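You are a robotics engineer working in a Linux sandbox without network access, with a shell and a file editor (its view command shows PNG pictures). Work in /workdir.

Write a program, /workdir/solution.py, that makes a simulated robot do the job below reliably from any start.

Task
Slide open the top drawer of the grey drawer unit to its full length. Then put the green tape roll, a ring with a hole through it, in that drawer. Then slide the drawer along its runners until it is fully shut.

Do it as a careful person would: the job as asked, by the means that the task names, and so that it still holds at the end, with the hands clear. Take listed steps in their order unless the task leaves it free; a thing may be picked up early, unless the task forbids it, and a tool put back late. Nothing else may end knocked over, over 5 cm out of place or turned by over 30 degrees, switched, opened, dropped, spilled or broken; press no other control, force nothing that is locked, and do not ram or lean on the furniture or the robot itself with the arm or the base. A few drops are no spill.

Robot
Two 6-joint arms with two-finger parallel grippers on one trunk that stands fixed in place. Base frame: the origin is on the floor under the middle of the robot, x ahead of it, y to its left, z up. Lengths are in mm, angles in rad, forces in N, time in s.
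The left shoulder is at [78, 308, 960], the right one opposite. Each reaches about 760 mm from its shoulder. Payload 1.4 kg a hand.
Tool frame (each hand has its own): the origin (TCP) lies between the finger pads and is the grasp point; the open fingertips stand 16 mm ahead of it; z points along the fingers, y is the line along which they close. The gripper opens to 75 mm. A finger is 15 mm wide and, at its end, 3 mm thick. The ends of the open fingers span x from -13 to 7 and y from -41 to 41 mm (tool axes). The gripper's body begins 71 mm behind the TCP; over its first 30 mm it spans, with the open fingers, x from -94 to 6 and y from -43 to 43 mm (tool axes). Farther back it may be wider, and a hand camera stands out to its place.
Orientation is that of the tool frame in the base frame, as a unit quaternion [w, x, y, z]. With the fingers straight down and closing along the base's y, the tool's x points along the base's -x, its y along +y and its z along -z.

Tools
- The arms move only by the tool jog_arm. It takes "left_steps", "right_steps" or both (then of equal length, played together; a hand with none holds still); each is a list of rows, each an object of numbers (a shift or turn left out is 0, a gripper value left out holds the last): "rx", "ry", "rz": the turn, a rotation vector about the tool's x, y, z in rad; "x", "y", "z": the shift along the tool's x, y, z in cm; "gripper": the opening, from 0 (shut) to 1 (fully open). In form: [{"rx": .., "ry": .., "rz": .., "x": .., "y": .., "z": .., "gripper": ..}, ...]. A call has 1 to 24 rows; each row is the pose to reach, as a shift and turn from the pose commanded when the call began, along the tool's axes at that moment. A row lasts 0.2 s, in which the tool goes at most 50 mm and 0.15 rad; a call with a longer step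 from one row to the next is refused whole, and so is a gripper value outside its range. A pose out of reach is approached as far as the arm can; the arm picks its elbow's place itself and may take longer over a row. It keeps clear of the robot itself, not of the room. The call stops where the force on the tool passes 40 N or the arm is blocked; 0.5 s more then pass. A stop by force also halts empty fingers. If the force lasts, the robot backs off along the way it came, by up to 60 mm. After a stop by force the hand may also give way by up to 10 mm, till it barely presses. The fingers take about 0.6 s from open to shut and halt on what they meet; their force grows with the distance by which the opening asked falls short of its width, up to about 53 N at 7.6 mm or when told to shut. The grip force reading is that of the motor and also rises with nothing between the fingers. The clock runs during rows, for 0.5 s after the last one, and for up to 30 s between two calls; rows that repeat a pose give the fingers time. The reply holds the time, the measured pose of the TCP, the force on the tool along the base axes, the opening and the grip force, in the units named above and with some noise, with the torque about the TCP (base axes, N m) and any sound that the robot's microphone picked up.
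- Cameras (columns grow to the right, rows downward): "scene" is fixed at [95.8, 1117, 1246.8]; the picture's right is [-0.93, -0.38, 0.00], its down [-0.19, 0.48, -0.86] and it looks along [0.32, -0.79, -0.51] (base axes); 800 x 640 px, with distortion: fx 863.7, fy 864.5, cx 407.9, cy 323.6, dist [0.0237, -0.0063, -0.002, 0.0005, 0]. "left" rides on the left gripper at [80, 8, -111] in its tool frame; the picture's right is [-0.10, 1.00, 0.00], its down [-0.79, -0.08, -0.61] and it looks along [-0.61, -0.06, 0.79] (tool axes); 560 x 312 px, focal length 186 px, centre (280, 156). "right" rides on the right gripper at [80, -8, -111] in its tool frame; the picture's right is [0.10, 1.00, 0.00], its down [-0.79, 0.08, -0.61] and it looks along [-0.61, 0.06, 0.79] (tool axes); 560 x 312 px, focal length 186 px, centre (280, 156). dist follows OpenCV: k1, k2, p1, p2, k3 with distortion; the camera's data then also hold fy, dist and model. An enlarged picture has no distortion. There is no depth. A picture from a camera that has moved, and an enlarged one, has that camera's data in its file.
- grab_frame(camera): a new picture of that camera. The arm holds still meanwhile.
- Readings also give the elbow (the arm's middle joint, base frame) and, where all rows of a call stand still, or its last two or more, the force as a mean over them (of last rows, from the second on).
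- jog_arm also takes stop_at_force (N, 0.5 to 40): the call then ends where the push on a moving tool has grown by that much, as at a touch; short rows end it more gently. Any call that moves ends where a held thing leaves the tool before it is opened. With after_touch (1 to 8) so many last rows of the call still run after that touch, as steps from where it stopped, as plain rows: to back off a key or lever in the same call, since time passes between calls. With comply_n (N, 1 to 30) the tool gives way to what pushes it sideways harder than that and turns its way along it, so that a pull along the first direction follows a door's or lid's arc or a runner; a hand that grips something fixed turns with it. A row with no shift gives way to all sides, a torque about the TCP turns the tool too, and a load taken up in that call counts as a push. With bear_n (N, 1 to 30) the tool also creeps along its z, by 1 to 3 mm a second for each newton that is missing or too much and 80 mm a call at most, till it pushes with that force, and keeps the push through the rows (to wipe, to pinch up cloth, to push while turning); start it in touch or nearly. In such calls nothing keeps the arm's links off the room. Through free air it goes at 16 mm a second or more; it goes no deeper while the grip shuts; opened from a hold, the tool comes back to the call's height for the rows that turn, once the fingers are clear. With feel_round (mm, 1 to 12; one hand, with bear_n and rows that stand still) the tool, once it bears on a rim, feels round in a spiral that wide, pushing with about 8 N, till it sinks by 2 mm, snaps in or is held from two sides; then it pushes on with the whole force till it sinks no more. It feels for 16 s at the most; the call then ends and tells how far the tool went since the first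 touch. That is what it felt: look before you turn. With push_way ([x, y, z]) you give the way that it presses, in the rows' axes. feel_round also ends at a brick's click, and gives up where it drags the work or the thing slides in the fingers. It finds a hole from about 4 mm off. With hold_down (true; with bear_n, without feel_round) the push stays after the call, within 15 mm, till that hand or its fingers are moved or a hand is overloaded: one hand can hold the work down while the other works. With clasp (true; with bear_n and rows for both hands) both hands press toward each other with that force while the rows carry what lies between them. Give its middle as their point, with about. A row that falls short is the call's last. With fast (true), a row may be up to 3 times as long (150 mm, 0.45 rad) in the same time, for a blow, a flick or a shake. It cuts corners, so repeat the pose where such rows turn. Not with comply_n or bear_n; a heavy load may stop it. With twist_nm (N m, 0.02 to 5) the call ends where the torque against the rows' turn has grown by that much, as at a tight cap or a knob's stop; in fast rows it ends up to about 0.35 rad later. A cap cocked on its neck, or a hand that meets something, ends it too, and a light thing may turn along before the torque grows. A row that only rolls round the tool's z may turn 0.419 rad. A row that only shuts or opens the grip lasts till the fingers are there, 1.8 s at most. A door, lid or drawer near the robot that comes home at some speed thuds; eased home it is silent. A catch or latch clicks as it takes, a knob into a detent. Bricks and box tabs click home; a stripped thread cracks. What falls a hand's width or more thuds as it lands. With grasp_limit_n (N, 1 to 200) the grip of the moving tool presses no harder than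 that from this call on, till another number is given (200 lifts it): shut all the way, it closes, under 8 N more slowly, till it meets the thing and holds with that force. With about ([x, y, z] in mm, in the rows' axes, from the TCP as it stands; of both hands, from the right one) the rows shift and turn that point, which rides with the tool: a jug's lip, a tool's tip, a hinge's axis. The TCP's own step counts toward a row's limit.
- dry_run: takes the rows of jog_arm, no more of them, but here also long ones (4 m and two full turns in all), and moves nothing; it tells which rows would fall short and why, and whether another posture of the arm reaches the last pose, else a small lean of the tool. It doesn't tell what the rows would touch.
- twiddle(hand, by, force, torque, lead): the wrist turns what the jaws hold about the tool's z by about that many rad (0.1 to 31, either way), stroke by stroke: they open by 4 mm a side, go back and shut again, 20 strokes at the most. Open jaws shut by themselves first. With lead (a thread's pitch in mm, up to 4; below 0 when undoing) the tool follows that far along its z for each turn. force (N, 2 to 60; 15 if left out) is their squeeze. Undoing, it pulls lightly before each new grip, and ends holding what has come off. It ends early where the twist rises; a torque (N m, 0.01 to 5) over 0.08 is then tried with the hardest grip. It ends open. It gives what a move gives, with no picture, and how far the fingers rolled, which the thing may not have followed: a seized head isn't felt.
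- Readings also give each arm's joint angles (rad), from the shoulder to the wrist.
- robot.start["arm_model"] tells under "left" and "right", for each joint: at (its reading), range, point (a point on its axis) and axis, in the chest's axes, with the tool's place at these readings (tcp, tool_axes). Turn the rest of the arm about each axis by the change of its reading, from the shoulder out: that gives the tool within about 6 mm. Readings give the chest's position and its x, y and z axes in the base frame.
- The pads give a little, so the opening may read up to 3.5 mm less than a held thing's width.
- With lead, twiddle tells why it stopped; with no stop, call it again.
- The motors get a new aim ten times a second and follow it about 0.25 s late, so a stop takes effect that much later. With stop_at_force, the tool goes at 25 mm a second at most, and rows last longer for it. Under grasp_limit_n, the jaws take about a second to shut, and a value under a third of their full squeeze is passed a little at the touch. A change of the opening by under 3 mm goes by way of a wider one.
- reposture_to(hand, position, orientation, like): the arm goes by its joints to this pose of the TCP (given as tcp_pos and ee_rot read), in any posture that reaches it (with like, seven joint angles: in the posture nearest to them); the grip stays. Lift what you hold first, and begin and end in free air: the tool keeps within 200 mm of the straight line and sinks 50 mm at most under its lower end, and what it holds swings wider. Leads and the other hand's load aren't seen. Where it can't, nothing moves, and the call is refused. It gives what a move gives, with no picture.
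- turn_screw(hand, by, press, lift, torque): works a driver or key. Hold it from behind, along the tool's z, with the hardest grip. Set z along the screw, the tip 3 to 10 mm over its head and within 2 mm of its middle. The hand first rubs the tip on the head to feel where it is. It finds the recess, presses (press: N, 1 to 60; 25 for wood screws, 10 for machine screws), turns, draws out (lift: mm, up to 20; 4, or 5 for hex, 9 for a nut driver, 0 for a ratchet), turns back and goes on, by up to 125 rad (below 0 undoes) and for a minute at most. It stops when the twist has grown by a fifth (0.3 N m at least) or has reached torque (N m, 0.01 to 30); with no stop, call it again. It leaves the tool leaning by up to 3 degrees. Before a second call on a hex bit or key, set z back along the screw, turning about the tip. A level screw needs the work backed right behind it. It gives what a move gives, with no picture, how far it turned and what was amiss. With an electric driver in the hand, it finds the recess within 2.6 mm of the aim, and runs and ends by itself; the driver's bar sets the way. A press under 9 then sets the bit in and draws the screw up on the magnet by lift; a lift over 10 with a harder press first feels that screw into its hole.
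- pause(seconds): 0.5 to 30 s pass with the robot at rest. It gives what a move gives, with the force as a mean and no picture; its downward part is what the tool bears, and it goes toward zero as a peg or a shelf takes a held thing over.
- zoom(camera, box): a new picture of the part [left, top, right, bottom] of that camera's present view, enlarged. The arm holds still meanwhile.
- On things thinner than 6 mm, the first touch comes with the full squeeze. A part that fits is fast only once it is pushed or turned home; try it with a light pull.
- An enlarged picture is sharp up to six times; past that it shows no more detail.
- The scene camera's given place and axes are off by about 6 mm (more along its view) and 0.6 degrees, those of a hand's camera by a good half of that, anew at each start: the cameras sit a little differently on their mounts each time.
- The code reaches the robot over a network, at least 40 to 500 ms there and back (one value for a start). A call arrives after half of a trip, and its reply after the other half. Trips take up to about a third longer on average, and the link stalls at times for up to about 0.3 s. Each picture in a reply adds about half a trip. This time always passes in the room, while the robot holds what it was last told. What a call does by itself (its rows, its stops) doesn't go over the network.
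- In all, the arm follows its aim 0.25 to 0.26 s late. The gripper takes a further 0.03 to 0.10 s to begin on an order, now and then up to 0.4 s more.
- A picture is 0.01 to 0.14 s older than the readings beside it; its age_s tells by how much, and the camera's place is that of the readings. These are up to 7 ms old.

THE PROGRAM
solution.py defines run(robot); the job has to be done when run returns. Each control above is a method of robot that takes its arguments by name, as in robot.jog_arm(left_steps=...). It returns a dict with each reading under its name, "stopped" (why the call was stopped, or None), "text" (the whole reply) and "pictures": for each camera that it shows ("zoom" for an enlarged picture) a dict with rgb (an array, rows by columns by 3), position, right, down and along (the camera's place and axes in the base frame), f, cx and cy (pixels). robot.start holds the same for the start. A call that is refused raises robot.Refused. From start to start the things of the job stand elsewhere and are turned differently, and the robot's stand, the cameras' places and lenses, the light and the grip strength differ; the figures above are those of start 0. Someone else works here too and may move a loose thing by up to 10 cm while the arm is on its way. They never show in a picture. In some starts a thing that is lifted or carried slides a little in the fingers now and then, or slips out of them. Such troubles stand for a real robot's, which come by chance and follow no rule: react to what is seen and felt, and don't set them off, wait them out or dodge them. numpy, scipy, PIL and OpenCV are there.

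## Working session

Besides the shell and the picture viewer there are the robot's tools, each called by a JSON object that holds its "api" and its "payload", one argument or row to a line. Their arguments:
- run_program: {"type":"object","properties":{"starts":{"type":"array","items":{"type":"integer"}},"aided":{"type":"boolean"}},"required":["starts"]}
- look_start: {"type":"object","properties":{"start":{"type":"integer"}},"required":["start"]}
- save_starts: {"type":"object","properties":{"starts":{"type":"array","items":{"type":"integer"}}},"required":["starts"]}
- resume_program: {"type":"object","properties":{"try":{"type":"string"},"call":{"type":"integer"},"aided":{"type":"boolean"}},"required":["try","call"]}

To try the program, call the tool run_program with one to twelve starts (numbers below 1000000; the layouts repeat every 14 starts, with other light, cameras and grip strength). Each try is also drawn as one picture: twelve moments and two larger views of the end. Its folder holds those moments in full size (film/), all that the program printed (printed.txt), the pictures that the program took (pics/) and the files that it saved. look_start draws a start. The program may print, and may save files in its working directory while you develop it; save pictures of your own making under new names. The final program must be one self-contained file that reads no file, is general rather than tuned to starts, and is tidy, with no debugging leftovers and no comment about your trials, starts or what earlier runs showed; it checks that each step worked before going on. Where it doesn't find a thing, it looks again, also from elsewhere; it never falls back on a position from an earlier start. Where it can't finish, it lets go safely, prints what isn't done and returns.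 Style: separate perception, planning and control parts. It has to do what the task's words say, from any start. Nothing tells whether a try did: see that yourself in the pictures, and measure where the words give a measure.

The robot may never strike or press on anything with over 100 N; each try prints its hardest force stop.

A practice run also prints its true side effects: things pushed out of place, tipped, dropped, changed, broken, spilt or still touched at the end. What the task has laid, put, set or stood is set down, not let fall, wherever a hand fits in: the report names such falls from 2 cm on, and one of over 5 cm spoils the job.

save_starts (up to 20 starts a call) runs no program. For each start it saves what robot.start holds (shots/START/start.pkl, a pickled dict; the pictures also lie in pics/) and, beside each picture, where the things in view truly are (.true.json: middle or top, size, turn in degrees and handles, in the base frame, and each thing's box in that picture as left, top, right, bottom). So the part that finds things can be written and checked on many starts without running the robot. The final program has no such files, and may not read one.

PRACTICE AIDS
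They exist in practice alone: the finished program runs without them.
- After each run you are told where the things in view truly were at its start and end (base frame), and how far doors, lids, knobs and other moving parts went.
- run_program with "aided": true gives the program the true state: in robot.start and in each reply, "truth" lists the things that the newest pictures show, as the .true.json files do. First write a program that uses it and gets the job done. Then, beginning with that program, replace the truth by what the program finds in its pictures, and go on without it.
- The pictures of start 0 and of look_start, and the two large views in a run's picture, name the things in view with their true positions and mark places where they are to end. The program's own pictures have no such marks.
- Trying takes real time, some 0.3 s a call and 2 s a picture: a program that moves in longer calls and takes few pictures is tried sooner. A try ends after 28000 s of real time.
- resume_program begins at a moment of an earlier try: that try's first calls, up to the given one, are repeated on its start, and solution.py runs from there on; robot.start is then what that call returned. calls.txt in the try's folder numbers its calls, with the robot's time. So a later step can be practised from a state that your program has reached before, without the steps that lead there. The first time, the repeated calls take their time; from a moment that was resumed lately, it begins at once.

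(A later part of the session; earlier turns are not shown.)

```bash
cd /workdir && ls -la . src dev runs && cat dev/build.sh && cat src/a_head.py && cat src/b_see.py
```

```text
.:
total 40
drwxr-xr-x  8 agent agent 4096 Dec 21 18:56 .
drwxr-xr-x 22 root  root  4096 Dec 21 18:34 ..
drwxr-xr-x  2 agent agent 4096 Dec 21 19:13 dev
drwxr-xr-x  2 agent agent 4096 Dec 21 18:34 pics
drwxr-xr-x  9 agent agent 4096 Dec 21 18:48 runs
drwxr-xr-x 36 agent agent 4096 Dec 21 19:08 shots
-rw-r--r--  1 agent agent 5758 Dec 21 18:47 solution.py
drwxr-xr-x  2 agent agent 4096 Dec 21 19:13 src
drwxr-xr-x  3 agent agent 4096 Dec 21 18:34 start0

dev:
total 8972
drwxr-xr-x 2 agent agent    4096 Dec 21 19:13 .
drwxr-xr-x 8 agent agent    4096 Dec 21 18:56 ..
-rw-r--r-- 1 agent agent    2790 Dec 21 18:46 ba.py
-rw-r--r-- 1 agent agent    2695 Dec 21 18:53 ba2.py
-rw-r--r-- 1 agent agent     156 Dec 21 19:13 build.sh
-rw-r--r-- 1 agent agent    1148 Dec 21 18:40 common.py
-rw-r--r-- 1 agent agent    1072 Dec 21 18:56 dv.py
-rw-r--r-- 1 agent agent    1110 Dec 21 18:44 e1.py
-rw-r--r-- 1 agent agent    1507 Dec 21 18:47 e2.py
-rw-r--r-- 1 agent agent    2400 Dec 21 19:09 fing.py
-rw-r--r-- 1 agent agent    4251 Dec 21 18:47 lib0.py
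-rw-r--r-- 1 agent agent     652 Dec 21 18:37 lst.py
-rw-r--r-- 1 agent agent     844 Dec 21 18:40 m1.py
-rw-r--r-- 1 agent agent 2943973 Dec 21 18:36 s0.png
-rw-r--r-- 1 agent agent 2892055 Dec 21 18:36 s1.png
-rw-r--r-- 1 agent agent 2251307 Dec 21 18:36 s2.png
-rw-r--r-- 1 agent agent     536 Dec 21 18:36 sheet.py
-rw-r--r-- 1 agent agent     452 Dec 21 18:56 t1.py
-rw-r--r-- 1 agent agent     668 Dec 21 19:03 t2.py
-rw-r--r-- 1 agent agent     921 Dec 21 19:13 t3.py
-rw-r--r-- 1 agent agent     841 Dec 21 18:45 tile.py
-rw-r--r-- 1 agent agent    3770 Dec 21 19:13 trace.py
-rw-r--r-- 1 agent agent 1008112 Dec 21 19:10 v.png

runs:
total 36
drwxr-xr-x 9 agent agent 4096 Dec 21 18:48 .
drwxr-xr-x 8 agent agent 4096 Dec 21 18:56 ..
drwxr-xr-x 3 agent agent 4096 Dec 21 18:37 002_start7
drwxr-xr-x 3 agent agent 4096 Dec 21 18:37 003_start2
drwxr-xr-x 4 agent agent 4096 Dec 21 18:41 004_start7
drwxr-xr-x 4 agent agent 4096 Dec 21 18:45 005_start2
drwxr-xr-x 4 agent agent 4096 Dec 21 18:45 005_start7
drwxr-xr-x 4 agent agent 4096 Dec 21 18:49 006_start12
drwxr-xr-x 4 agent agent 4096 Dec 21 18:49 006_start2

src:
total 76
drwxr-xr-x 2 agent agent  4096 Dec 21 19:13 .
drwxr-xr-x 8 agent agent  4096 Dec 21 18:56 ..
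-rw-r--r-- 1 agent agent  3704 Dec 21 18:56 a_head.py
-rw-r--r-- 1 agent agent 22063 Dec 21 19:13 b_see.py
-rw-r--r-- 1 agent agent 13765 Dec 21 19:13 c_plan.py
-rw-r--r-- 1 agent agent  3558 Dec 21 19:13 d_ctl.py
-rw-r--r-- 1 agent agent 17068 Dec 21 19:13 e_job.py
cd /workdir; cat src/[a-e]_*.py > solution.py; [ "$1" = clean ] || cat dev/trace.py >> solution.py; python3 -m py_compile solution.py && rm -rf __pycache__
"""Open the top drawer fully, lay the green tape roll in it, and shut the drawer.

Lengths are in mm, angles in rad. Poses are 4 x 4 matrices. The "unit frame" has its
origin on the floor under the shut top handle, x along the way the drawers open, z up.

Parts: geometry, perception (pictures to poses), planning (poses and ways for the arms),
control (moving an arm), and the job itself.
"""
import itertools
from dataclasses import dataclass

import cv2
import numpy as np
from scipy import ndimage
from scipy.optimize import least_squares
from scipy.spatial.transform import Rotation

# The drawer unit's make, in the unit frame.
FRONT, BACK, HALF_WIDTH, FOOT, TOP = -37.0, -592.0, 210.0, 48.0, 600.0
BAR_HEIGHTS, BAR_HALF, BAR_RADIUS, POST_Y = (516.0, 367.0, 157.0), 85.0, 6.0, 64.0
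GAP_HEIGHTS = (576.0, 457.5, 278.0)
PANEL_BACK, PANEL_FOOT, PANEL_TOP = -55.0, 459.0, 574.0
TRAY_FRONT, TRAY_BACK, TRAY_FLOOR, TRAY_RIM = -68.0, -534.0, 490.0, 550.0
WALL_INNER, WALL_OUTER = 166.0, 178.0
TRAVEL = 455.0

# The tape roll's make.
TAPE_RADIUS, TAPE_CORE_RADIUS, TAPE_HOLE_RADIUS, TAPE_HEIGHT = 31.0, 19.0, 16.0, 19.0

FULL_OPENING = 75.0
X, Y, Z = np.eye(3)


class Trouble(Exception):
    """A step did not work out."""


# ======================================================================================
# Geometry
# ======================================================================================

def normed(v):
    v = np.asarray(v, float)
    return v / np.linalg.norm(v, axis=-1, keepdims=True)


def turn(vector):
    return Rotation.from_rotvec(vector).as_matrix()


def turn_vector(matrix):
    return Rotation.from_matrix(matrix).as_rotvec()


def pose(axes=np.eye(3), place=(0.0, 0.0, 0.0)):
    result = np.eye(4)
    result[:3, :3], result[:3, 3] = axes, place
    return result


def inverse(p):
    return pose(p[:3, :3].T, -p[:3, :3].T @ p[:3, 3])


def apply(p, points):
    return np.asarray(points, float) @ p[:3, :3].T + p[:3, 3]


def shifted(p, by):
    return pose(p[:3, :3], p[:3, 3] + by)


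def heading(azimuth):
    return np.array([np.cos(azimuth), np.sin(azimuth), 0.0])


def azimuth_of(v):
    return np.arctan2(v[1], v[0])


def leaning(azimuth, lean, roll=0.0):
    """Tool axes with the fingers leaning from straight down toward an azimuth."""
    return turn(Z * azimuth) @ turn(Y * (np.pi - lean)) @ turn(Z * roll)


def gap_between(a, b):
    """Distance and angle between two poses."""
    return (np.linalg.norm(a[:3, 3] - b[:3, 3]),
            np.linalg.norm(turn_vector(a[:3, :3].T @ b[:3, :3])))


def line_of_poses(a, b, step=30.0, turn_step=0.1):
    """Evenly spaced poses after a, up to b."""
    distance, angle = gap_between(a, b)
    count = max(1, int(np.ceil(max(distance / step, angle / turn_step))))
    shares = np.arange(1, count + 1)[:, None] / count
    poses = np.tile(np.eye(4), (count, 1, 1))
    poses[:, :3, :3] = a[:3, :3] @ turn(shares * turn_vector(a[:3, :3].T @ b[:3, :3]))
    poses[:, :3, 3] = a[:3, 3] + shares * (b[:3, 3] - a[:3, 3])
    return poses


def unit_boxes(opening):
    """The unit's solid parts as (low corner, high corner), with its top drawer pulled out."""
    under = TRAY_FLOOR - 12
    panel = PANEL_BACK + opening
    return np.array([
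        [[BACK, -HALF_WIDTH, FOOT], [FRONT, HALF_WIDTH, TOP]],
        [[panel, -HALF_WIDTH, PANEL_FOOT], [FRONT + opening, HALF_WIDTH, PANEL_TOP]],
        [[TRAY_FRONT + opening, -WALL_OUTER, under], [panel, WALL_OUTER, TRAY_RIM]],
        [[TRAY_FRONT, -WALL_OUTER, under], [panel, WALL_OUTER, TRAY_FLOOR]],
        [[TRAY_FRONT, -WALL_OUTER, under], [panel, -WALL_INNER, TRAY_RIM]],
        [[TRAY_FRONT, WALL_INNER, under], [panel, WALL_OUTER, TRAY_RIM]]])


# ======================================================================================
# Perception
# ======================================================================================

class View:
    """An undistorted picture with its camera; for a hand camera also the tool's reading."""

    def __init__(self, picture, tool=None, mount_error=(0.0, 0.0, 0.0), width=None):
        self.rgb = np.ascontiguousarray(picture["rgb"], np.uint8)
        self.focal = np.array([picture["f"], picture.get("fy", picture["f"])], float)
        self.centre = np.array([picture["cx"], picture["cy"]], float)
        axes = np.array([picture[k] for k in ("right", "down", "along")], float).T
        self.camera = pose(Rotation.from_matrix(axes).as_matrix(), picture["position"])
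        self.shade = np.log(self.rgb.astype(np.float32).mean(axis=2) + 10)
        self.tool = tool
        self.hidden = np.zeros(self.shade.shape, np.uint8)
        if tool is not None:
            self.mount = shifted(inverse(tool) @ self.camera, mount_error)
            self.camera = tool @ self.mount
        if width is not None:
            self._hide_gripper(width)

    def _hide_gripper(self, width):
        body = [(x, y, z) for x in (-94, 6) for y in (-50, 50) for z in (-65, -115)]
        fingers = [[(x, side * (width / 2 + y), z) for x, y, z in
                    ((7, 0, 16), (7, 3, 16), (-10, 0, 16), (-94, 0, -60),
                     (10, 0, -65), (8, 24, -54), (10, 25, -65))]
                   for side in (-1, 1)]
        for part in [body] + fingers:
            outline = cv2.convexHull(self.project(self.mount, part).round().astype(np.int32))
            cv2.fillConvexPoly(self.hidden, outline, 1)
            cv2.polylines(self.hidden, [outline], True, 1, int(self.focal[0] / 30))

    def project(self, camera, points):
        local = apply(inverse(camera), points)
        return local[..., :2] / np.maximum(local[..., 2:], 1.0) * self.focal + self.centre

    def rays(self, camera, pixels):
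        flat = (np.asarray(pixels, float) - self.centre) / self.focal
        return np.concatenate([flat, np.ones_like(flat[..., :1])], -1) @ camera[:3, :3].T

    def on_level(self, camera, pixels, height):
        rays = self.rays(camera, pixels)
        return camera[:3, 3] + rays * (height - camera[2, 3]) / np.minimum(rays[..., 2:], -1e-3)

    def sample(self, layer, pixels):
        """Values of a layer at pixels; NaN beyond the picture and where the gripper is."""
        layer = np.where(self.hidden > 0, np.nan, layer).astype(np.float32)
        where = np.moveaxis(np.asarray(pixels)[..., ::-1], -1, 0)
        return ndimage.map_coordinates(layer, where, order=1, cval=np.nan, prefilter=False)


def unblocked(eye, points, boxes):
    """Which points the eye sees past the boxes."""
    way = (points - eye)[:, None, :] + 1e-9
    low, high = (boxes[:, 0] + 1.5 - eye) / way, (boxes[:, 1] - 1.5 - eye) / way
    enter, leave = np.minimum(low, high).max(axis=2), np.maximum(low, high).min(axis=2)
    return ~((enter < leave) & (enter < 1) & (leave > 0)).any(axis=1)


# ---- The drawer unit: its edges are fitted to a hand camera's picture ----

STEP, SEAM, BRIGHT_INSIDE = range(3)


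def unit_lines(eye, opening):
    """The unit's lines as (start, end, kind, moves with the drawer, a point inside)."""
    lines = []

    def add(a, b, kind=STEP, moves=False, inside=None):
        by = X * opening * moves
        lines.append((np.add(a, by), np.add(b, by), kind, moves,
                      np.add(a if inside is None else inside, by)))

    def across(x, half, z, kind=STEP, moves=False):
        add((x, -half, z), (x, half, z), kind, moves)

    def rod(a, b, radius, kind, moves):
        side = radius * normed(np.cross(b - a, eye - a - X * opening * moves))
        for sign in (-1, 1):
            add(a + sign * side, b + sign * side, kind, moves, a)
            if kind == BRIGHT_INSIDE:
                end = (a + b + sign * (b - a)) / 2
                add(end - 0.7 * side, end + 0.7 * side, kind, moves, (a + b) / 2)

    is_open = opening > 25
    for height in BAR_HEIGHTS:
        moves = height == BAR_HEIGHTS[0]
        rod(Z * height - Y * BAR_HALF, Z * height + Y * BAR_HALF, BAR_RADIUS, BRIGHT_INSIDE, moves)
    for height in GAP_HEIGHTS[2 * is_open:]:
        across(FRONT, HALF_WIDTH, height, SEAM)
    for x, z in ((FRONT, TOP), (FRONT, FOOT), (BACK, TOP)):
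        across(x, HALF_WIDTH, z)
    for sign in (-1, 1):
        y = sign * HALF_WIDTH
        add((FRONT, y, TOP), (BACK, y, TOP))
        add((FRONT, y, FOOT), (FRONT, y, PANEL_FOOT if is_open else TOP))
        if is_open:
            length = TRAY_FRONT + opening
            add((FRONT, y, PANEL_TOP), (PANEL_BACK, y, PANEL_TOP), moves=True)
            for y, z, kind in ((WALL_OUTER, TRAY_RIM, STEP), (WALL_INNER, TRAY_RIM, STEP),
                               (WALL_INNER, TRAY_FLOOR, SEAM)):
                add((FRONT, sign * y, z), (length, sign * y, z), kind)
    if is_open:
        across(FRONT, HALF_WIDTH, GAP_HEIGHTS[0] + 2)
        across(FRONT, HALF_WIDTH, PANEL_TOP, moves=True)
        across(PANEL_BACK, HALF_WIDTH, PANEL_TOP, moves=True)
    return lines


def line_pieces(view, camera, opening, spacing=12.0):
    """Short visible pieces of the unit's lines, about evenly spaced in the picture."""
    eye, boxes, rows = camera[:3, 3], unit_boxes(opening), []
    bars = np.array([[opening * (z == BAR_HEIGHTS[0]), 0, z] for z in BAR_HEIGHTS])[:, None]
    bars = bars + np.outer((-1, 1), (BAR_RADIUS + 2, BAR_HALF, BAR_RADIUS + 2))
    size = np.array(view.shade.shape[::-1])
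    for a, b, kind, moves, inside in unit_lines(eye, opening):
        length = np.linalg.norm(b - a)
        count = max(1, int(length / 5)) if length > 20 else 1
        points = a + (b - a) * (np.arange(count)[:, None] + 0.5) / count
        pixels = view.project(camera, points)
        seen = ((points - eye) @ camera[:3, 2] > 30) & ((pixels > 0) & (pixels < size - 1)).all(1)
        seen &= unblocked(eye, points, boxes if kind == BRIGHT_INSIDE else np.vstack([boxes, bars]))
        points, pixels = points[seen], pixels[seen]
        along = view.project(camera, points + (b - a) / length) - pixels
        scale = np.linalg.norm(along, axis=1)
        run = np.floor(np.cumsum(scale * length / count) / spacing + 0.5)
        for i in np.flatnonzero((np.diff(run, prepend=0) > 0) | (count == 1)):
            normal = np.array([along[i, 1], -along[i, 0]]) / max(scale[i], 1e-6)
            if (view.project(camera, points[i] + normed(inside - a + 1e-9)) - pixels[i]) @ normal < 0:
                normal = -normal
            half = min(spacing, scale[i] * length) / 2
            rows.append([*points[i], *pixels[i], *normal, half, kind, moves])
    rows = np.array(rows).reshape(-1, 10)
    return rows[view.hidden[rows[:, 4].astype(int), rows[:, 3].astype(int)] == 0]


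def strongest_peaks(response, offsets, keep):
    """Offsets and heights of the highest local maxima in each row."""
    left, mid, right = response[:, :-2], response[:, 1:-1], response[:, 2:]
    height = np.nan_to_num(np.where((mid > left) & (mid >= right), np.maximum(mid, 0), 0))
    with np.errstate(all="ignore"):
        fine = np.clip(np.nan_to_num(0.5 * (left - right) / (left - 2 * mid + right)), -0.5, 0.5)
    best = np.argsort(-height, axis=1)[:, :keep]
    places = offsets[1:-1] + fine * (offsets[1] - offsets[0])
    return np.take_along_axis(places, best, 1), np.take_along_axis(height, best, 1)


def edge_candidates(view, pieces, reach):
    """For each piece, where across it the picture shows such a line, and how clearly (0 to 1)."""
    offsets = np.arange(-reach - 4.0, reach + 5.0)
    normal, kind = pieces[:, 5:7], pieces[:, 8:9]
    along = normal[:, ::-1] * (1, -1) * pieces[:, 7:8]
    pixels = (pieces[:, None, None, 3:5] + offsets[:, None, None] * normal[:, None, None]
              + np.linspace(-1, 1, 7)[:, None] * along[:, None, None])
    profile = view.sample(view.shade, pixels).mean(axis=2)
    slope = ndimage.gaussian_filter1d(profile, 0.9, order=1, truncate=3, mode="nearest")
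    dip = ndimage.correlate1d(profile, np.array([1, 1, -1, -2, -1, 1, 1]) / 6, mode="nearest")
    response = np.where(kind == STEP, abs(slope), np.where(kind == SEAM, dip, slope / 2))
    places, heights = strongest_peaks(response, offsets, 3 + int(reach) // 5)
    return places, heights ** 2 / (heights ** 2 + 0.012 ** 2)


@dataclass
class UnitFit:
    """The tool's pose in the unit frame and the drawer's opening, as a picture shows them."""
    tool: np.ndarray
    opening: float
    score: float = 0.0
    share: float = 0.0

    def changed(self, by, score=0.0, share=0.0):
        return UnitFit(pose(turn(by[:3]) @ self.tool[:3, :3], self.tool[:3, 3] + by[3:6]),
                       self.opening + by[6], score, share)

    def change_from(self, other):
        return np.r_[turn_vector(self.tool[:3, :3] @ other.tool[:3, :3].T),
                     self.tool[:3, 3] - other.tool[:3, 3], self.opening - other.opening]


def align(slopes, places, strengths, present, starts):
    """Bring line pieces onto their candidates, from one or many starts about the present state.

    A state counts each unknown in units of its doubt; slopes tells how far that moves each piece.
    Gives the distinct results, best first, as (state, score, share of the pieces matched).
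    """
    places = places + (slopes @ present)[:, None]

    def match(states, blur):
        misses = places - (states @ slopes.T)[..., None]
        weights = strengths * np.exp(-0.5 * (misses / blur) ** 2)
        pick = weights.argmax(axis=2)[..., None]
        return (np.take_along_axis(weights, pick, 2)[..., 0],
                np.take_along_axis(misses, pick, 2)[..., 0])

    def merit(states, blur):
        return match(states, blur)[0].sum(axis=1) - 0.5 * (states ** 2).sum(axis=1)

    states, blurs = present[None], (2.5, 2.0, 1.5, 1.2, 1.0, 1.0)
    if starts > 1:
        states = present + np.random.default_rng(0).normal(size=(starts, len(present)))
        states, blurs = states[np.argsort(-merit(states, 5.0))[:starts // 20]], (6, 5, 4, 3) + blurs
    for blur in blurs:
        weights, misses = match(states, blur)
        weights = weights / blur ** 2
        normal = (weights[:, None] * slopes.T) @ slopes + np.eye(len(present))
        pull = (weights * misses) @ slopes - states
        states = states + np.linalg.solve(normal, pull[..., None])[..., 0]
    merits, shares, results = merit(states, 1.2), match(states, 1.2)[0].mean(axis=1), []
    for i in np.argsort(-merits):
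        if len(results) < 4 and all(abs(slopes @ (states[i] - r[0])).max() > 3 for r in results):
            results.append((states[i], merits[i], shares[i]))
    return results


def refit_unit(view, fit, guess, doubt, reach, starts):
    """Better fits near a fit, held to the guess by the doubt of each unknown."""
    pieces = line_pieces(view, fit.tool @ view.mount, fit.opening)
    if len(pieces) < 8:
        return []
    moved = [view.project(fit.changed(by).tool @ view.mount,
                          pieces[:, :3] + by[6] * pieces[:, 9:] * X) for by in np.diag(doubt) / 100]
    slopes = ((np.array(moved) - pieces[:, 3:5]) * pieces[:, 5:7]).sum(axis=2).T * 100
    results = align(slopes, *edge_candidates(view, pieces, reach), fit.change_from(guess) / doubt, starts)
    return [guess.changed(state * doubt, score, share) for state, score, share in results]


def fit_unit(view, guess, turn_doubt, shift_doubt, opening_doubt):
    """The best fit of the unit near a guess, or None."""
    doubt = np.r_[[turn_doubt] * 3, [shift_doubt] * 3, opening_doubt]
    fits = refit_unit(view, guess, guess, doubt, 45, 3000)
    for reach in (10, 6, 5):
        fits = [better for fit in fits for better in refit_unit(view, fit, guess, doubt, reach, 1)]
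    return max(fits, key=lambda fit: fit.score, default=None)


def handle_guesses(view, count=6, cell=5.0):
    """Level poses of the unit at which bright bars line up with its three handles."""
    ridges = cv2.morphologyEx(cv2.GaussianBlur(view.shade, (0, 0), 0.7), cv2.MORPH_TOPHAT,
                              cv2.getStructuringElement(cv2.MORPH_ELLIPSE, (11, 11)))
    ridges = np.clip((ridges - 0.08) / 0.25, 0, 1)
    ridges *= cv2.cvtColor(view.rgb, cv2.COLOR_RGB2HSV)[..., 1] < 90
    xs, ys = np.meshgrid(np.arange(100, 1000, cell), np.arange(-900, 900, cell))
    layers = [np.nan_to_num(view.sample(ridges, view.project(
        view.camera, np.dstack([xs, ys, np.full_like(xs, height)])))) for height in BAR_HEIGHTS]
    u, v = np.meshgrid(*[np.arange(-28, 29) * cell] * 2)
    yaws, scores = np.radians(np.arange(0, 180, 5)), []
    for yaw in yaws:
        off, along = abs(u * np.cos(yaw) + v * np.sin(yaw)), abs(v * np.cos(yaw) - u * np.sin(yaw))
        bar = (off < 6) & (along < BAR_HALF)
        beside = (off > 14) & (off < 30) & (along < BAR_HALF)
        beyond = (off < 6) & (along > BAR_HALF + 15) & (along < BAR_HALF + 50)
        kernel = (bar / bar.sum() - beside / beside.sum() - 0.7 * beyond / beyond.sum())
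        scores.append(sum(cv2.dilate(cv2.filter2D(layer, -1, kernel), np.ones((slack, slack)))
                          for layer, slack in zip(layers, (1, 5, 11))))
    best, best_yaw, guesses = np.max(scores, axis=0), np.argmax(scores, axis=0), []
    for _ in range(count):
        i = np.unravel_index(best.argmax(), best.shape)
        place, yaw = np.array([xs[i], ys[i], 0]), yaws[best_yaw[i]]
        if heading(yaw) @ place > 0:
            yaw += np.pi
        guesses.append(pose(turn(Z * yaw), place))
        best[np.hypot(xs - xs[i], ys - ys[i]) < 50] = -np.inf
    return guesses


def search_unit(view):
    """The best fit of the shut unit anywhere in a hand camera's picture, or None."""
    fits = [fit_unit(view, UnitFit(inverse(guess) @ view.tool, 0.0), 0.05, 25.0, 0.1)
            for guess in handle_guesses(view)]
    return max(filter(None, fits), key=lambda fit: fit.score, default=None)


# ---- The camera's true seat on the hand: from the outline of the open fingers ----

FINGER_EDGES = (
    ((7.9, 39.7, 12), (7.9, 44.4, -14), (7.9, 53.2, -35), (7.9, 60.7, -54)),
    ((-7.7, 37.5, 10), (-16.9, 37.5, 0), (-26.3, 37.5, -15), (-37.0, 37.5, -32)),
    ((6.6, 37.5, 5), (11.7, 37.5, -50)))


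def mount_error(views, doubt=3.0):
    """How far the camera sits from its given place (tool axes), from views with open fingers."""
    points, ways = np.array([
        (a + share * (b - a), (b - a) / 6)
        for edge in FINGER_EDGES for side in (-1, 1)
        for a, b in itertools.pairwise(np.multiply(edge, (1, side, 1)))
        for share in (1 / 6, 1 / 2, 5 / 6)]).swapaxes(0, 1)
    evidence = []
    for view in views:
        pixels = view.project(view.mount, points)
        along = view.project(view.mount, points + ways) - pixels
        normals = normed(along[:, ::-1] * (1, -1))
        pieces = np.c_[points, pixels, normals, np.linalg.norm(along, axis=1), np.full(len(points), STEP)]
        moved = np.array([view.project(shifted(view.mount, by), points) for by in np.eye(3) * doubt])
        evidence.append((((moved - pixels) * normals).sum(axis=2).T, *edge_candidates(view, pieces, 16)))
    state, _, share = align(*map(np.concatenate, zip(*evidence)), np.zeros(3), 600)[0]
    return state * doubt if share > 0.5 else np.zeros(3)


# ---- The tape roll: its outline is fitted to a green patch ----

@dataclass
class Tape:
    centre: np.ndarray
    axis: np.ndarray

    def seen_from(self, frame):
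        return Tape(apply(frame, self.centre), frame[:3, :3] @ self.axis)

    def half_height(self):
        upright = abs(self.axis[2])
        return TAPE_HEIGHT / 2 * upright + TAPE_RADIUS * np.sqrt(max(0.0, 1 - upright ** 2))


def green_patches(view):
    """Masks of the green patches in a picture, largest first."""
    red, green, blue = np.moveaxis(cv2.GaussianBlur(view.rgb.astype(np.float32), (0, 0), 0.6), 2, 0)
    cast = np.median(green) / np.array([np.median(red), np.median(blue)])
    red, blue = red * np.clip(cast[0], 0.85, 1.15), blue * np.clip(cast[1], 0.85, 1.15)
    mask = (green - np.maximum(red, blue)) / (green + 15) > 0.16
    labels, count = ndimage.label(cv2.morphologyEx(mask.astype(np.uint8), cv2.MORPH_OPEN, np.ones((2, 2))))
    sizes = np.bincount(labels.ravel(), minlength=count + 1)[1:]
    return [ndimage.binary_dilation(labels == i + 1) & mask for i in np.argsort(-sizes)[:6] if sizes[i] >= 20]


def patch_rim(view, patch):
    """Pixels along a patch's rim, except where the gripper or the picture's edge cuts it."""
    soft = cv2.resize(cv2.GaussianBlur(patch.astype(np.float32), (0, 0), 0.7), None, fx=3, fy=3)
    contours, _ = cv2.findContours((soft > 0.5).astype(np.uint8), cv2.RETR_LIST, cv2.CHAIN_APPROX_NONE)
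    if not contours:
        return np.zeros((0, 2))
    rim = (np.vstack(contours)[:, 0] - 1) / 3
    inside = ((rim > 1.5) & (rim < np.array(patch.shape[::-1]) - 2.5)).all(axis=1)
    rim = rim[inside & np.isfinite(view.sample(view.shade, rim))]
    return rim[::max(1, len(rim) // 200)]


def fit_tape(view, camera, patch, guess, height_doubt, tilt_doubt):
    """The roll whose outline and core match a patch, near a guess; None if none does."""
    rim = patch_rim(view, patch)
    if len(rim) < 25:
        return None
    ring = np.array([heading(a) for a in np.linspace(0, 2 * np.pi, 60, endpoint=False)])
    body = np.vstack([ring * TAPE_RADIUS + Z * z * TAPE_HEIGHT / 2 for z in (-1, 1)])
    core = ring * TAPE_CORE_RADIUS + Z * TAPE_HEIGHT / 2
    ways = np.array([heading(a)[:2] for a in np.linspace(0, 2 * np.pi, 120, endpoint=False)]).T
    lying = Rotation.align_vectors([guess.axis], [Z])[0].as_matrix()

    def placed(state):
        return pose(lying @ turn([state[3], state[4], 0]), state[:3])

    def misses(state):
        outside = [(rim @ ways - (view.project(camera, apply(placed(state), shape)) @ ways).max(0)).max(1)
                   for shape in (body, core)]
        return np.where(abs(outside[0]) < abs(outside[1]), *outside)

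    def residuals(state):
        return np.r_[misses(state) * 0.5, (state[2] - guess.centre[2]) / height_doubt, state[3:] / tilt_doubt]

    state = np.r_[guess.centre, 0, 0]
    for slack in (4.0, 0.7):
        state = least_squares(residuals, state, loss="soft_l1", f_scale=slack,
                              x_scale=[1, 1, 1, 0.02, 0.02], max_nfev=40).x
    size = TAPE_RADIUS * view.focal[0] / np.linalg.norm(state[:3] - camera[:3, 3])
    matched = abs(misses(state)) < 1 + 0.05 * size
    spokes = rim[matched] - view.project(camera, state[:3])
    sectors = np.unique(np.floor(azimuth_of(spokes.T) * 6 / np.pi))
    if matched.mean() < 0.7 or len(sectors) < 6:
        return None
    return Tape(state[:3], placed(state)[:3, 2])


def rests_at(point, opening, slack=40.0):
    """Whether a point is over the unit's top or the open tray, at a roll's height."""
    x, y, z = point
    if z > (TOP + TRAY_RIM) / 2:
        return BACK - slack < x < FRONT + slack and abs(y) < HALF_WIDTH + slack
    return FRONT - slack < x < TRAY_FRONT + opening + slack and abs(y) < WALL_INNER + slack


def find_tape(view, camera, opening):
    """The roll lying on the unit's top or in its tray (unit frame), or None."""
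    found = []
    for patch in green_patches(view):
        middle = np.argwhere(patch).mean(axis=0)[::-1]
        for floor in (TOP, TRAY_FLOOR):
            guess = Tape(view.on_level(camera, middle, floor + TAPE_HEIGHT / 2), Z)
            if rests_at(guess.centre, opening, 80.0):
                tape = fit_tape(view, camera, patch, guess, 5.0, 0.03)
                if tape and abs(tape.centre[2] - guess.centre[2]) < 35 and rests_at(tape.centre, opening):
                    found.append((abs(tape.centre[2] - guess.centre[2]), tape))
    return min(found, key=lambda entry: entry[0], default=(0, None))[1]


def find_held_tape(view, guess):
    """The roll between the fingers (tool frame), or None."""
    patches = green_patches(view)
    tape = patches and fit_tape(view, view.mount, np.any(patches[:3], axis=0), guess, 15.0, 0.2)
    return tape if tape and np.linalg.norm(tape.centre - guess.centre) < 35 else None


# ---- What else lies in the drawer ----

class TrayMap:
    """Which cells of the open tray's floor were seen, and which of them hold something."""
    CELL = 4.0

    def __init__(self):
        xs, ys = np.meshgrid(np.arange(FRONT, TRAY_FRONT + TRAVEL - 14, self.CELL),
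                             np.arange(-WALL_INNER + 14, WALL_INNER - 13, self.CELL), indexing="ij")
        self.cells = np.dstack([xs, ys, np.full_like(xs, TRAY_FLOOR)])
        self.seen = np.zeros(xs.shape, bool)
        self.taken = np.zeros(xs.shape, bool)
        self.room = np.zeros(xs.shape)

    def add(self, view, camera):
        pixels = view.project(camera, self.cells)
        colours = np.log(cv2.GaussianBlur(view.rgb.astype(np.float32), (0, 0), 0.8) + 10)
        floor = np.dstack([view.sample(colours[..., c], pixels) for c in range(3)])
        seen = unblocked(camera[:3, 3], self.cells.reshape(-1, 3), unit_boxes(TRAVEL))
        seen = seen.reshape(self.seen.shape) & np.isfinite(floor[..., 0])
        seen = ndimage.binary_erosion(seen, iterations=2, border_value=1)
        if not seen.any():
            return
        nearest = ndimage.distance_transform_edt(~seen, return_distances=False, return_indices=True)
        floor = floor[tuple(nearest)]
        odd = floor - ndimage.median_filter(floor, size=(27, 27, 1), mode="reflect")
        self.taken |= seen & ((abs(odd).max(axis=2) > 0.2) | (np.ptp(odd, axis=2) > 0.12))
        self.seen |= seen
        self.room = ndimage.distance_transform_edt(self.seen & ~self.taken) * self.CELL

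    def room_at(self, points):
        """How far points are, in plan, from anything taken or unseen."""
        index = (np.asarray(points)[..., :2] - self.cells[0, 0, :2]) / self.CELL
        return ndimage.map_coordinates(self.room, np.moveaxis(index, -1, 0), order=1, mode="nearest")
```

```bash
cd /workdir && cat src/c_plan.py
```

```text
# ======================================================================================
# Planning
# ======================================================================================

class Survey:
    """Where the unit stands, and how far each arm's readings are off, from all fits so far."""

    def __init__(self):
        self.unit = np.eye(4)
        self.sightings = []
        self.errors = {}

    def add(self, side, reading, seen):
        """Take in that the tool, read at one pose, was seen at another (unit frame)."""
        self.sightings.append((reading, seen))
        read, saw = np.array(self.sightings).swapaxes(0, 1)
        a, b = (p[:, :3, 3] - p[:, :3, 3].mean(axis=0) for p in (read, saw))
        by_places = (a.T @ b)[:2, :2] / (5.0 ** 2 * np.sqrt(len(a)))
        by_axes = (read[:, :3, :3] @ saw[:, :3, :3].swapaxes(1, 2)).mean(axis=0)[:2, :2] / (2 * 0.04 ** 2)
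        fit = by_places + by_axes
        axes = turn(Z * np.arctan2(fit[1, 0] - fit[0, 1], fit[0, 0] + fit[1, 1]))
        self.unit = pose(axes, (read[:, :3, 3] - saw[:, :3, 3] @ axes.T).mean(axis=0) * (1, 1, 0))
        true = self.unit @ seen
        self.errors[side] = pose(true[:3, :3] @ reading[:3, :3].T, true[:3, 3] - reading[:3, 3])

    def error(self, side):
        return self.errors.get(side, np.eye(4))

    def in_unit(self, side, reading):
        error = self.error(side)
        return inverse(self.unit) @ pose(error[:3, :3] @ reading[:3, :3], reading[:3, 3] + error[:3, 3])

    def as_read(self, side, poses):
        error, result = self.error(side), self.unit @ poses
        result[..., :3, :3] = error[:3, :3].T @ result[..., :3, :3]
        result[..., :3, 3] -= error[:3, 3]
        return result


class ArmModel:
    """An arm's joints: base yaw, three pitches, wrist yaw and roll."""
    SHOULDER_OUT, UPPER_ARM, FOREARM, ELBOW_SET, WRIST = 20.0, 264.0, 252.2, 0.24, 74.0
    TCP_FROM_WRIST = np.array([44.0, 0.0, 166.3])
    LIMITS = np.array([[-1.45, 2.0], [0.0, 3.0], [-1.47, 1.47], [-1.4, 1.4], [-1.98, 1.98]])

    def __init__(self, description, chest):
        self.base = np.array([*description["point"][0][:2], description["point"][1][2]]) + chest

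    def solve(self, poses):
        """For tool poses as read: in joint range, shoulder-to-wrist stretch, and balls round the links."""
        x, z = poses[:, :3, 0], poses[:, :3, 2]
        wrist = poses[:, :3, 3] - poses[:, :3, :3] @ self.TCP_FROM_WRIST
        out = normed((wrist - self.base) * (1, 1, 0))
        across = np.cross(Z, out)
        hand = normed(z - across * np.vecdot(z, across)[:, None])
        under = np.cross(across, hand)
        shoulder, knuckle = self.base + self.SHOULDER_OUT * out, wrist - self.WRIST * hand
        stretch = np.linalg.norm(knuckle - shoulder, axis=1)

        def pitch(v):
            return np.arctan2(np.vecdot(v, out), v[:, 2])

        a, b = self.UPPER_ARM, self.FOREARM
        bend = np.arccos(np.clip((stretch ** 2 - a ** 2 - b ** 2) / (2 * a * b), -1, 1))
        lift = pitch(knuckle - shoulder) - np.arctan2(b * np.sin(bend), a + b * np.cos(bend))
        joints = np.c_[lift, bend + self.ELBOW_SET, pitch(hand) % (2 * np.pi) - lift - bend - self.ELBOW_SET,
                       np.arcsin(np.clip(np.vecdot(z, across), -1, 1)),
                       np.arctan2(np.vecdot(np.cross(under, x), z), np.vecdot(under, x))]
        in_range = ((joints > self.LIMITS[:, 0]) & (joints < self.LIMITS[:, 1])).all(axis=1)
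        elbow = shoulder + a * (np.sin(lift)[:, None] * out + np.cos(lift)[:, None] * Z)
        balls = [(wrist - 65 * under, 48), (knuckle, 55)]
        balls += [(elbow + share * (knuckle - elbow), 52) for share in (0, 0.2, 0.4, 0.6, 0.8)]
        balls += [(shoulder + share * (elbow - shoulder), 45) for share in (0.5, 0.75)]
        centres, radii = zip(*balls)
        return in_range, stretch, np.stack(centres, axis=1), np.array(radii)


def hand_balls(width):
    """Balls (centre in the tool frame, radius with a margin) that cover the hand."""
    half = width / 2
    paired = [(0, half + 1.5, 10, 6), (-5, half + 4, -15, 14), (-20, half + 6, -30, 14),
              (2, half + 14, -60, 20), (-42, half + 12, -55, 20), (-86, half + 10, -62, 20),
              (-2, 36, -80, 22), (-86, 36, -80, 22)]
    single = [(-44, 0, -115, 42), (-44, 0, -165, 42), (88, 0, -121, 29), (40, 0, -120, 18)]
    balls = np.array(paired + [(x, -y, z, r) for x, y, z, r in paired] + single, float)
    return balls[:, :3], balls[:, 3]


def box_distances(points, boxes):
    beyond = np.maximum(boxes[:, 0] - points[..., None, :], points[..., None, :] - boxes[:, 1])
    return (np.linalg.norm(np.maximum(beyond, 0), axis=-1) + np.minimum(beyond.max(axis=-1), 0)).min(axis=-1)


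def longest_run(values, good):
    """The first and last value of the longest unbroken run of good ones, or None."""
    labels, count = ndimage.label(good)
    if not count:
        return None
    run = values[labels == np.bincount(labels)[1:].argmax() + 1]
    return run[0], run[-1]


@dataclass
class Hold:
    """A grip on the drawer: the tool's pose is origin shifted along x, from low to high."""
    origin: np.ndarray
    low: float
    high: float
    width: float

    def at(self, x):
        return shifted(self.origin, X * x)


def backed(p, distance):
    """The pose drawn back along the tool's fingers."""
    return shifted(p, -distance * p[:3, 2])


class Planner:
    """Poses and ways for one arm, in the unit frame."""
    PLATFORM = np.array([[[-250.0, -460.0, 780.0], [160.0, 460.0, 858.0]]])
    LANE_HALF = 330.0
    EASY_STRETCH, FULL_STRETCH = 502.0, 514.0
    CLUTTER_TOP = TRAY_FLOOR + 55

    def __init__(self, side, model, survey):
        self.side, self.model, self.survey = side, model, survey

    def margins(self, poses, opening, width=FULL_OPENING, stretch=EASY_STRETCH, tray=None):
        """For each pose, the least room left to any obstacle; -inf where the arm can't take it."""
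        poses = np.reshape(poses, (-1, 4, 4))
        in_range, stretches, links, link_radii = self.model.solve(self.survey.as_read(self.side, poses))
        centres, hand_radii = hand_balls(width)
        hand = centres @ poses[:, :3, :3].swapaxes(1, 2) + poses[:, None, :3, 3]
        balls = np.concatenate([hand, apply(inverse(self.survey.unit), links)], axis=1)
        room = np.minimum(box_distances(balls, unit_boxes(opening)),
                          box_distances(apply(self.survey.unit, balls), self.PLATFORM))
        beside = self.LANE_HALF - abs(hand[..., 1])
        if tray is not None:
            beside = np.minimum(beside, np.hypot(tray.room_at(hand), np.maximum(hand[..., 2] - self.CLUTTER_TOP, 0)))
        room[:, :len(centres)] = np.minimum(room[:, :len(centres)], beside)
        room = (room - np.r_[hand_radii, link_radii]).min(axis=1)
        return np.where(in_range & (stretches <= stretch), room, -np.inf)

    def free(self, *args, **options):
        return self.margins(*args, **options) >= 0

    def base(self):
        return apply(inverse(self.survey.unit), self.model.base)

    def facing(self, point):
        return azimuth_of(point - self.base())

    def ways(self, start, goal, opening, width):
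        """Lists of poses to pass from start to goal that keep clear, shortest first."""
        def raised(p, height):
            return shifted(p, Z * max(0.0, height - p[2, 3]))

        facing = self.facing((start[:3, 3] + goal[:3, 3]) / 2)
        options = [[goal]]
        for height in (660.0, 720.0, 790.0):
            options += [[raised(goal, height), goal], [raised(start, height), goal],
                        [raised(start, height), raised(goal, height), goal]]
        for out, height in itertools.product((380.0, 450.0), (720.0, 800.0)):
            between = pose(leaning(facing, 0.3), self.base() * (1, 1, 0) + out * heading(facing) + Z * height)
            options += [[between, goal], [raised(start, height - 40), between, raised(goal, height - 40), goal]]
        ends = self.margins([start, goal], opening, width, np.inf)
        needed = min(8.0, *ends[np.isfinite(ends)] - 2)if np.isfinite(ends).any() else 0.0
        for stops in options:
            poses = np.concatenate([line_of_poses(a, b, 12.0) for a, b in zip([start] + stops, stops)])
            if (self.margins(poses, opening, width, self.FULL_STRETCH)[1:] >= needed).all():
                yield stops

    def handle_hold(self):
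        """The grip on the handle's bar that follows the drawer farthest, or None."""
        openings, holds = np.arange(0.0, TRAVEL + 31, 5.0), []
        for lean, roll in itertools.product(np.radians(np.arange(20, 56, 5)), (-np.pi / 2, np.pi / 2)):
            hold = Hold(pose(leaning(np.pi, lean, roll), Z * BAR_HEIGHTS[0]), 0.0, 0.0, 38.0)
            good = self.free([hold.at(x) for x in openings], 0.0, hold.width)
            good &= self.free([backed(hold.at(x), 50) for x in openings], 0.0, hold.width)
            if good[0]:
                hold.high = openings[np.cumprod(good).sum() - 1]
                holds.append(hold)
        return max(holds, key=lambda hold: hold.high, default=None)

    def wall_hold(self):
        """The grip on a side wall of the tray that gives the longest stroke, or None."""
        xs, holds = np.arange(0.0, TRAY_FRONT + TRAVEL - 30, 5.0), []
        for y, azimuth in itertools.product((-1, 1), (np.pi, 0.0)):
            place = (0, y * (WALL_INNER + WALL_OUTER) / 2, TRAY_RIM - 14)
            hold = Hold(pose(leaning(azimuth, 0.0), place), 0.0, 0.0, 45.0)
            good = self.free([hold.at(x) for x in xs], TRAVEL, hold.width)
            good &= self.free([backed(hold.at(x), 55) for x in xs], TRAVEL, hold.width)
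            if good.any():
                hold.low, hold.high = longest_run(xs, good)
                holds.append(hold)
        return max(holds, key=lambda hold: hold.high - hold.low, default=None)

    def view_of(self, target, opening, distance, azimuths):
        """A pose from which the camera sees a point just past the fingertips, or None."""
        for azimuth, lean in itertools.product(azimuths, (0.0, 0.2, 0.4, 0.6, 0.8)):
            axes = leaning(azimuth, lean)
            option = pose(axes, target - axes @ (80 - 0.36 * distance, 0, 0.93 * distance - 111))
            if self.margins(option, opening)[0] > 10:
                return option
        return None

    def grasp(self, centre, most_lean=np.radians(45), stretch=EASY_STRETCH, tray=None):
        """The most upright grasp across a roll that lies flat, or None."""
        swings = np.radians([0, 15, -15, 30, -30, 50, -50, 70, -70, 90, -90])
        options = []
        for lean, swing in itertools.product(np.arange(0, most_lean + 0.01, np.radians(2.5)), swings):
            axes = leaning(self.facing(centre) + swing, lean)
            place = centre - axes @ (-1.5, 0, 9)
            place[2] = centre[2] - TAPE_HEIGHT / 2 + 4 + 16 * np.cos(lean) + 7 * np.sin(lean)
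            options.append(pose(axes, place))
        good = self.free(options, TRAVEL, stretch=stretch, tray=tray)
        good &= self.free([backed(p, 70) for p in options], TRAVEL, stretch=stretch)
        return options[good.argmax()] if good.any() else None

    def hook(self, centre):
        """A pose with the shut fingertips in a far roll's hole, or else on its near rim; or None."""
        facing, options = self.facing(centre), []
        for short, lean, roll in itertools.product((2, 7, 12, 18, 24), np.radians(np.arange(30, 61, 2.5)), (1.8, -1.8)):
            axes = leaning(facing, lean, roll)
            tip = centre - short * heading(facing) + Z * (TAPE_HEIGHT / 2 + 3)
            options.append(pose(axes, tip - axes @ (0, 0, 16)))
        good = self.free(options, TRAVEL, 0.0, (self.EASY_STRETCH + self.FULL_STRETCH) / 2)
        good &= self.free([backed(p, 60) for p in options], TRAVEL, 0.0)
        return options[good.argmax()] if good.any() else None

    def nearer_spot(self, centre):
        """The closest spot well inside the unit's top where a roll is easy to grasp, or None."""
        xs, ys = np.meshgrid(np.arange(FRONT - 55, BACK, -10.0), np.arange(-HALF_WIDTH + 55, HALF_WIDTH - 54, 10.0))
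        spots = np.c_[xs.ravel(), ys.ravel(), np.full(xs.size, centre[2])]
        axes = np.array([leaning(self.facing(spot), np.radians(36)) for spot in spots])
        good = self.free([pose(a, spot + Z * 12) for a, spot in zip(axes, spots)], TRAVEL)
        return spots[good][np.linalg.norm(spots[good] - centre, axis=1).argmin()] if good.any() else None

    def set_down(self, axes, held, tray):
        """The tool's pose that rests the held roll on the freest part of the tray, or None."""
        xs, ys = np.meshgrid(np.arange(FRONT + 60, TRAY_FRONT + TRAVEL - 50, 12.0), np.arange(-108.0, 109.0, 12.0))
        spots = np.c_[xs.ravel(), ys.ravel(), np.full(xs.size, TRAY_FLOOR)]
        spots = spots[tray.room_at(spots) > TAPE_RADIUS + 6]
        best, best_worth = None, -np.inf
        for swing in np.radians(np.arange(-90, 91, 15)) if len(spots) else ():
            turned = pose(turn(Z * swing) @ axes)
            tape = held.seen_from(turned)
            options = np.array([shifted(turned, spot + Z * tape.half_height() - tape.centre) for spot in spots])
            clear = np.min([self.margins([shifted(p, Z * up) for p in options], TRAVEL, tray=tray)
                            for up in (0.0, 40.0, 130.0)], axis=0)
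            worth = (np.minimum(tray.room_at(spots) - TAPE_RADIUS, 35) + 3 * np.minimum(clear, 6)
                     - 6 * abs(swing) - 0.03 * spots[:, 0])
            worth[clear < 0] = -np.inf
            if worth.max() > best_worth:
                best, best_worth = options[worth.argmax()], worth.max()
        return best
```

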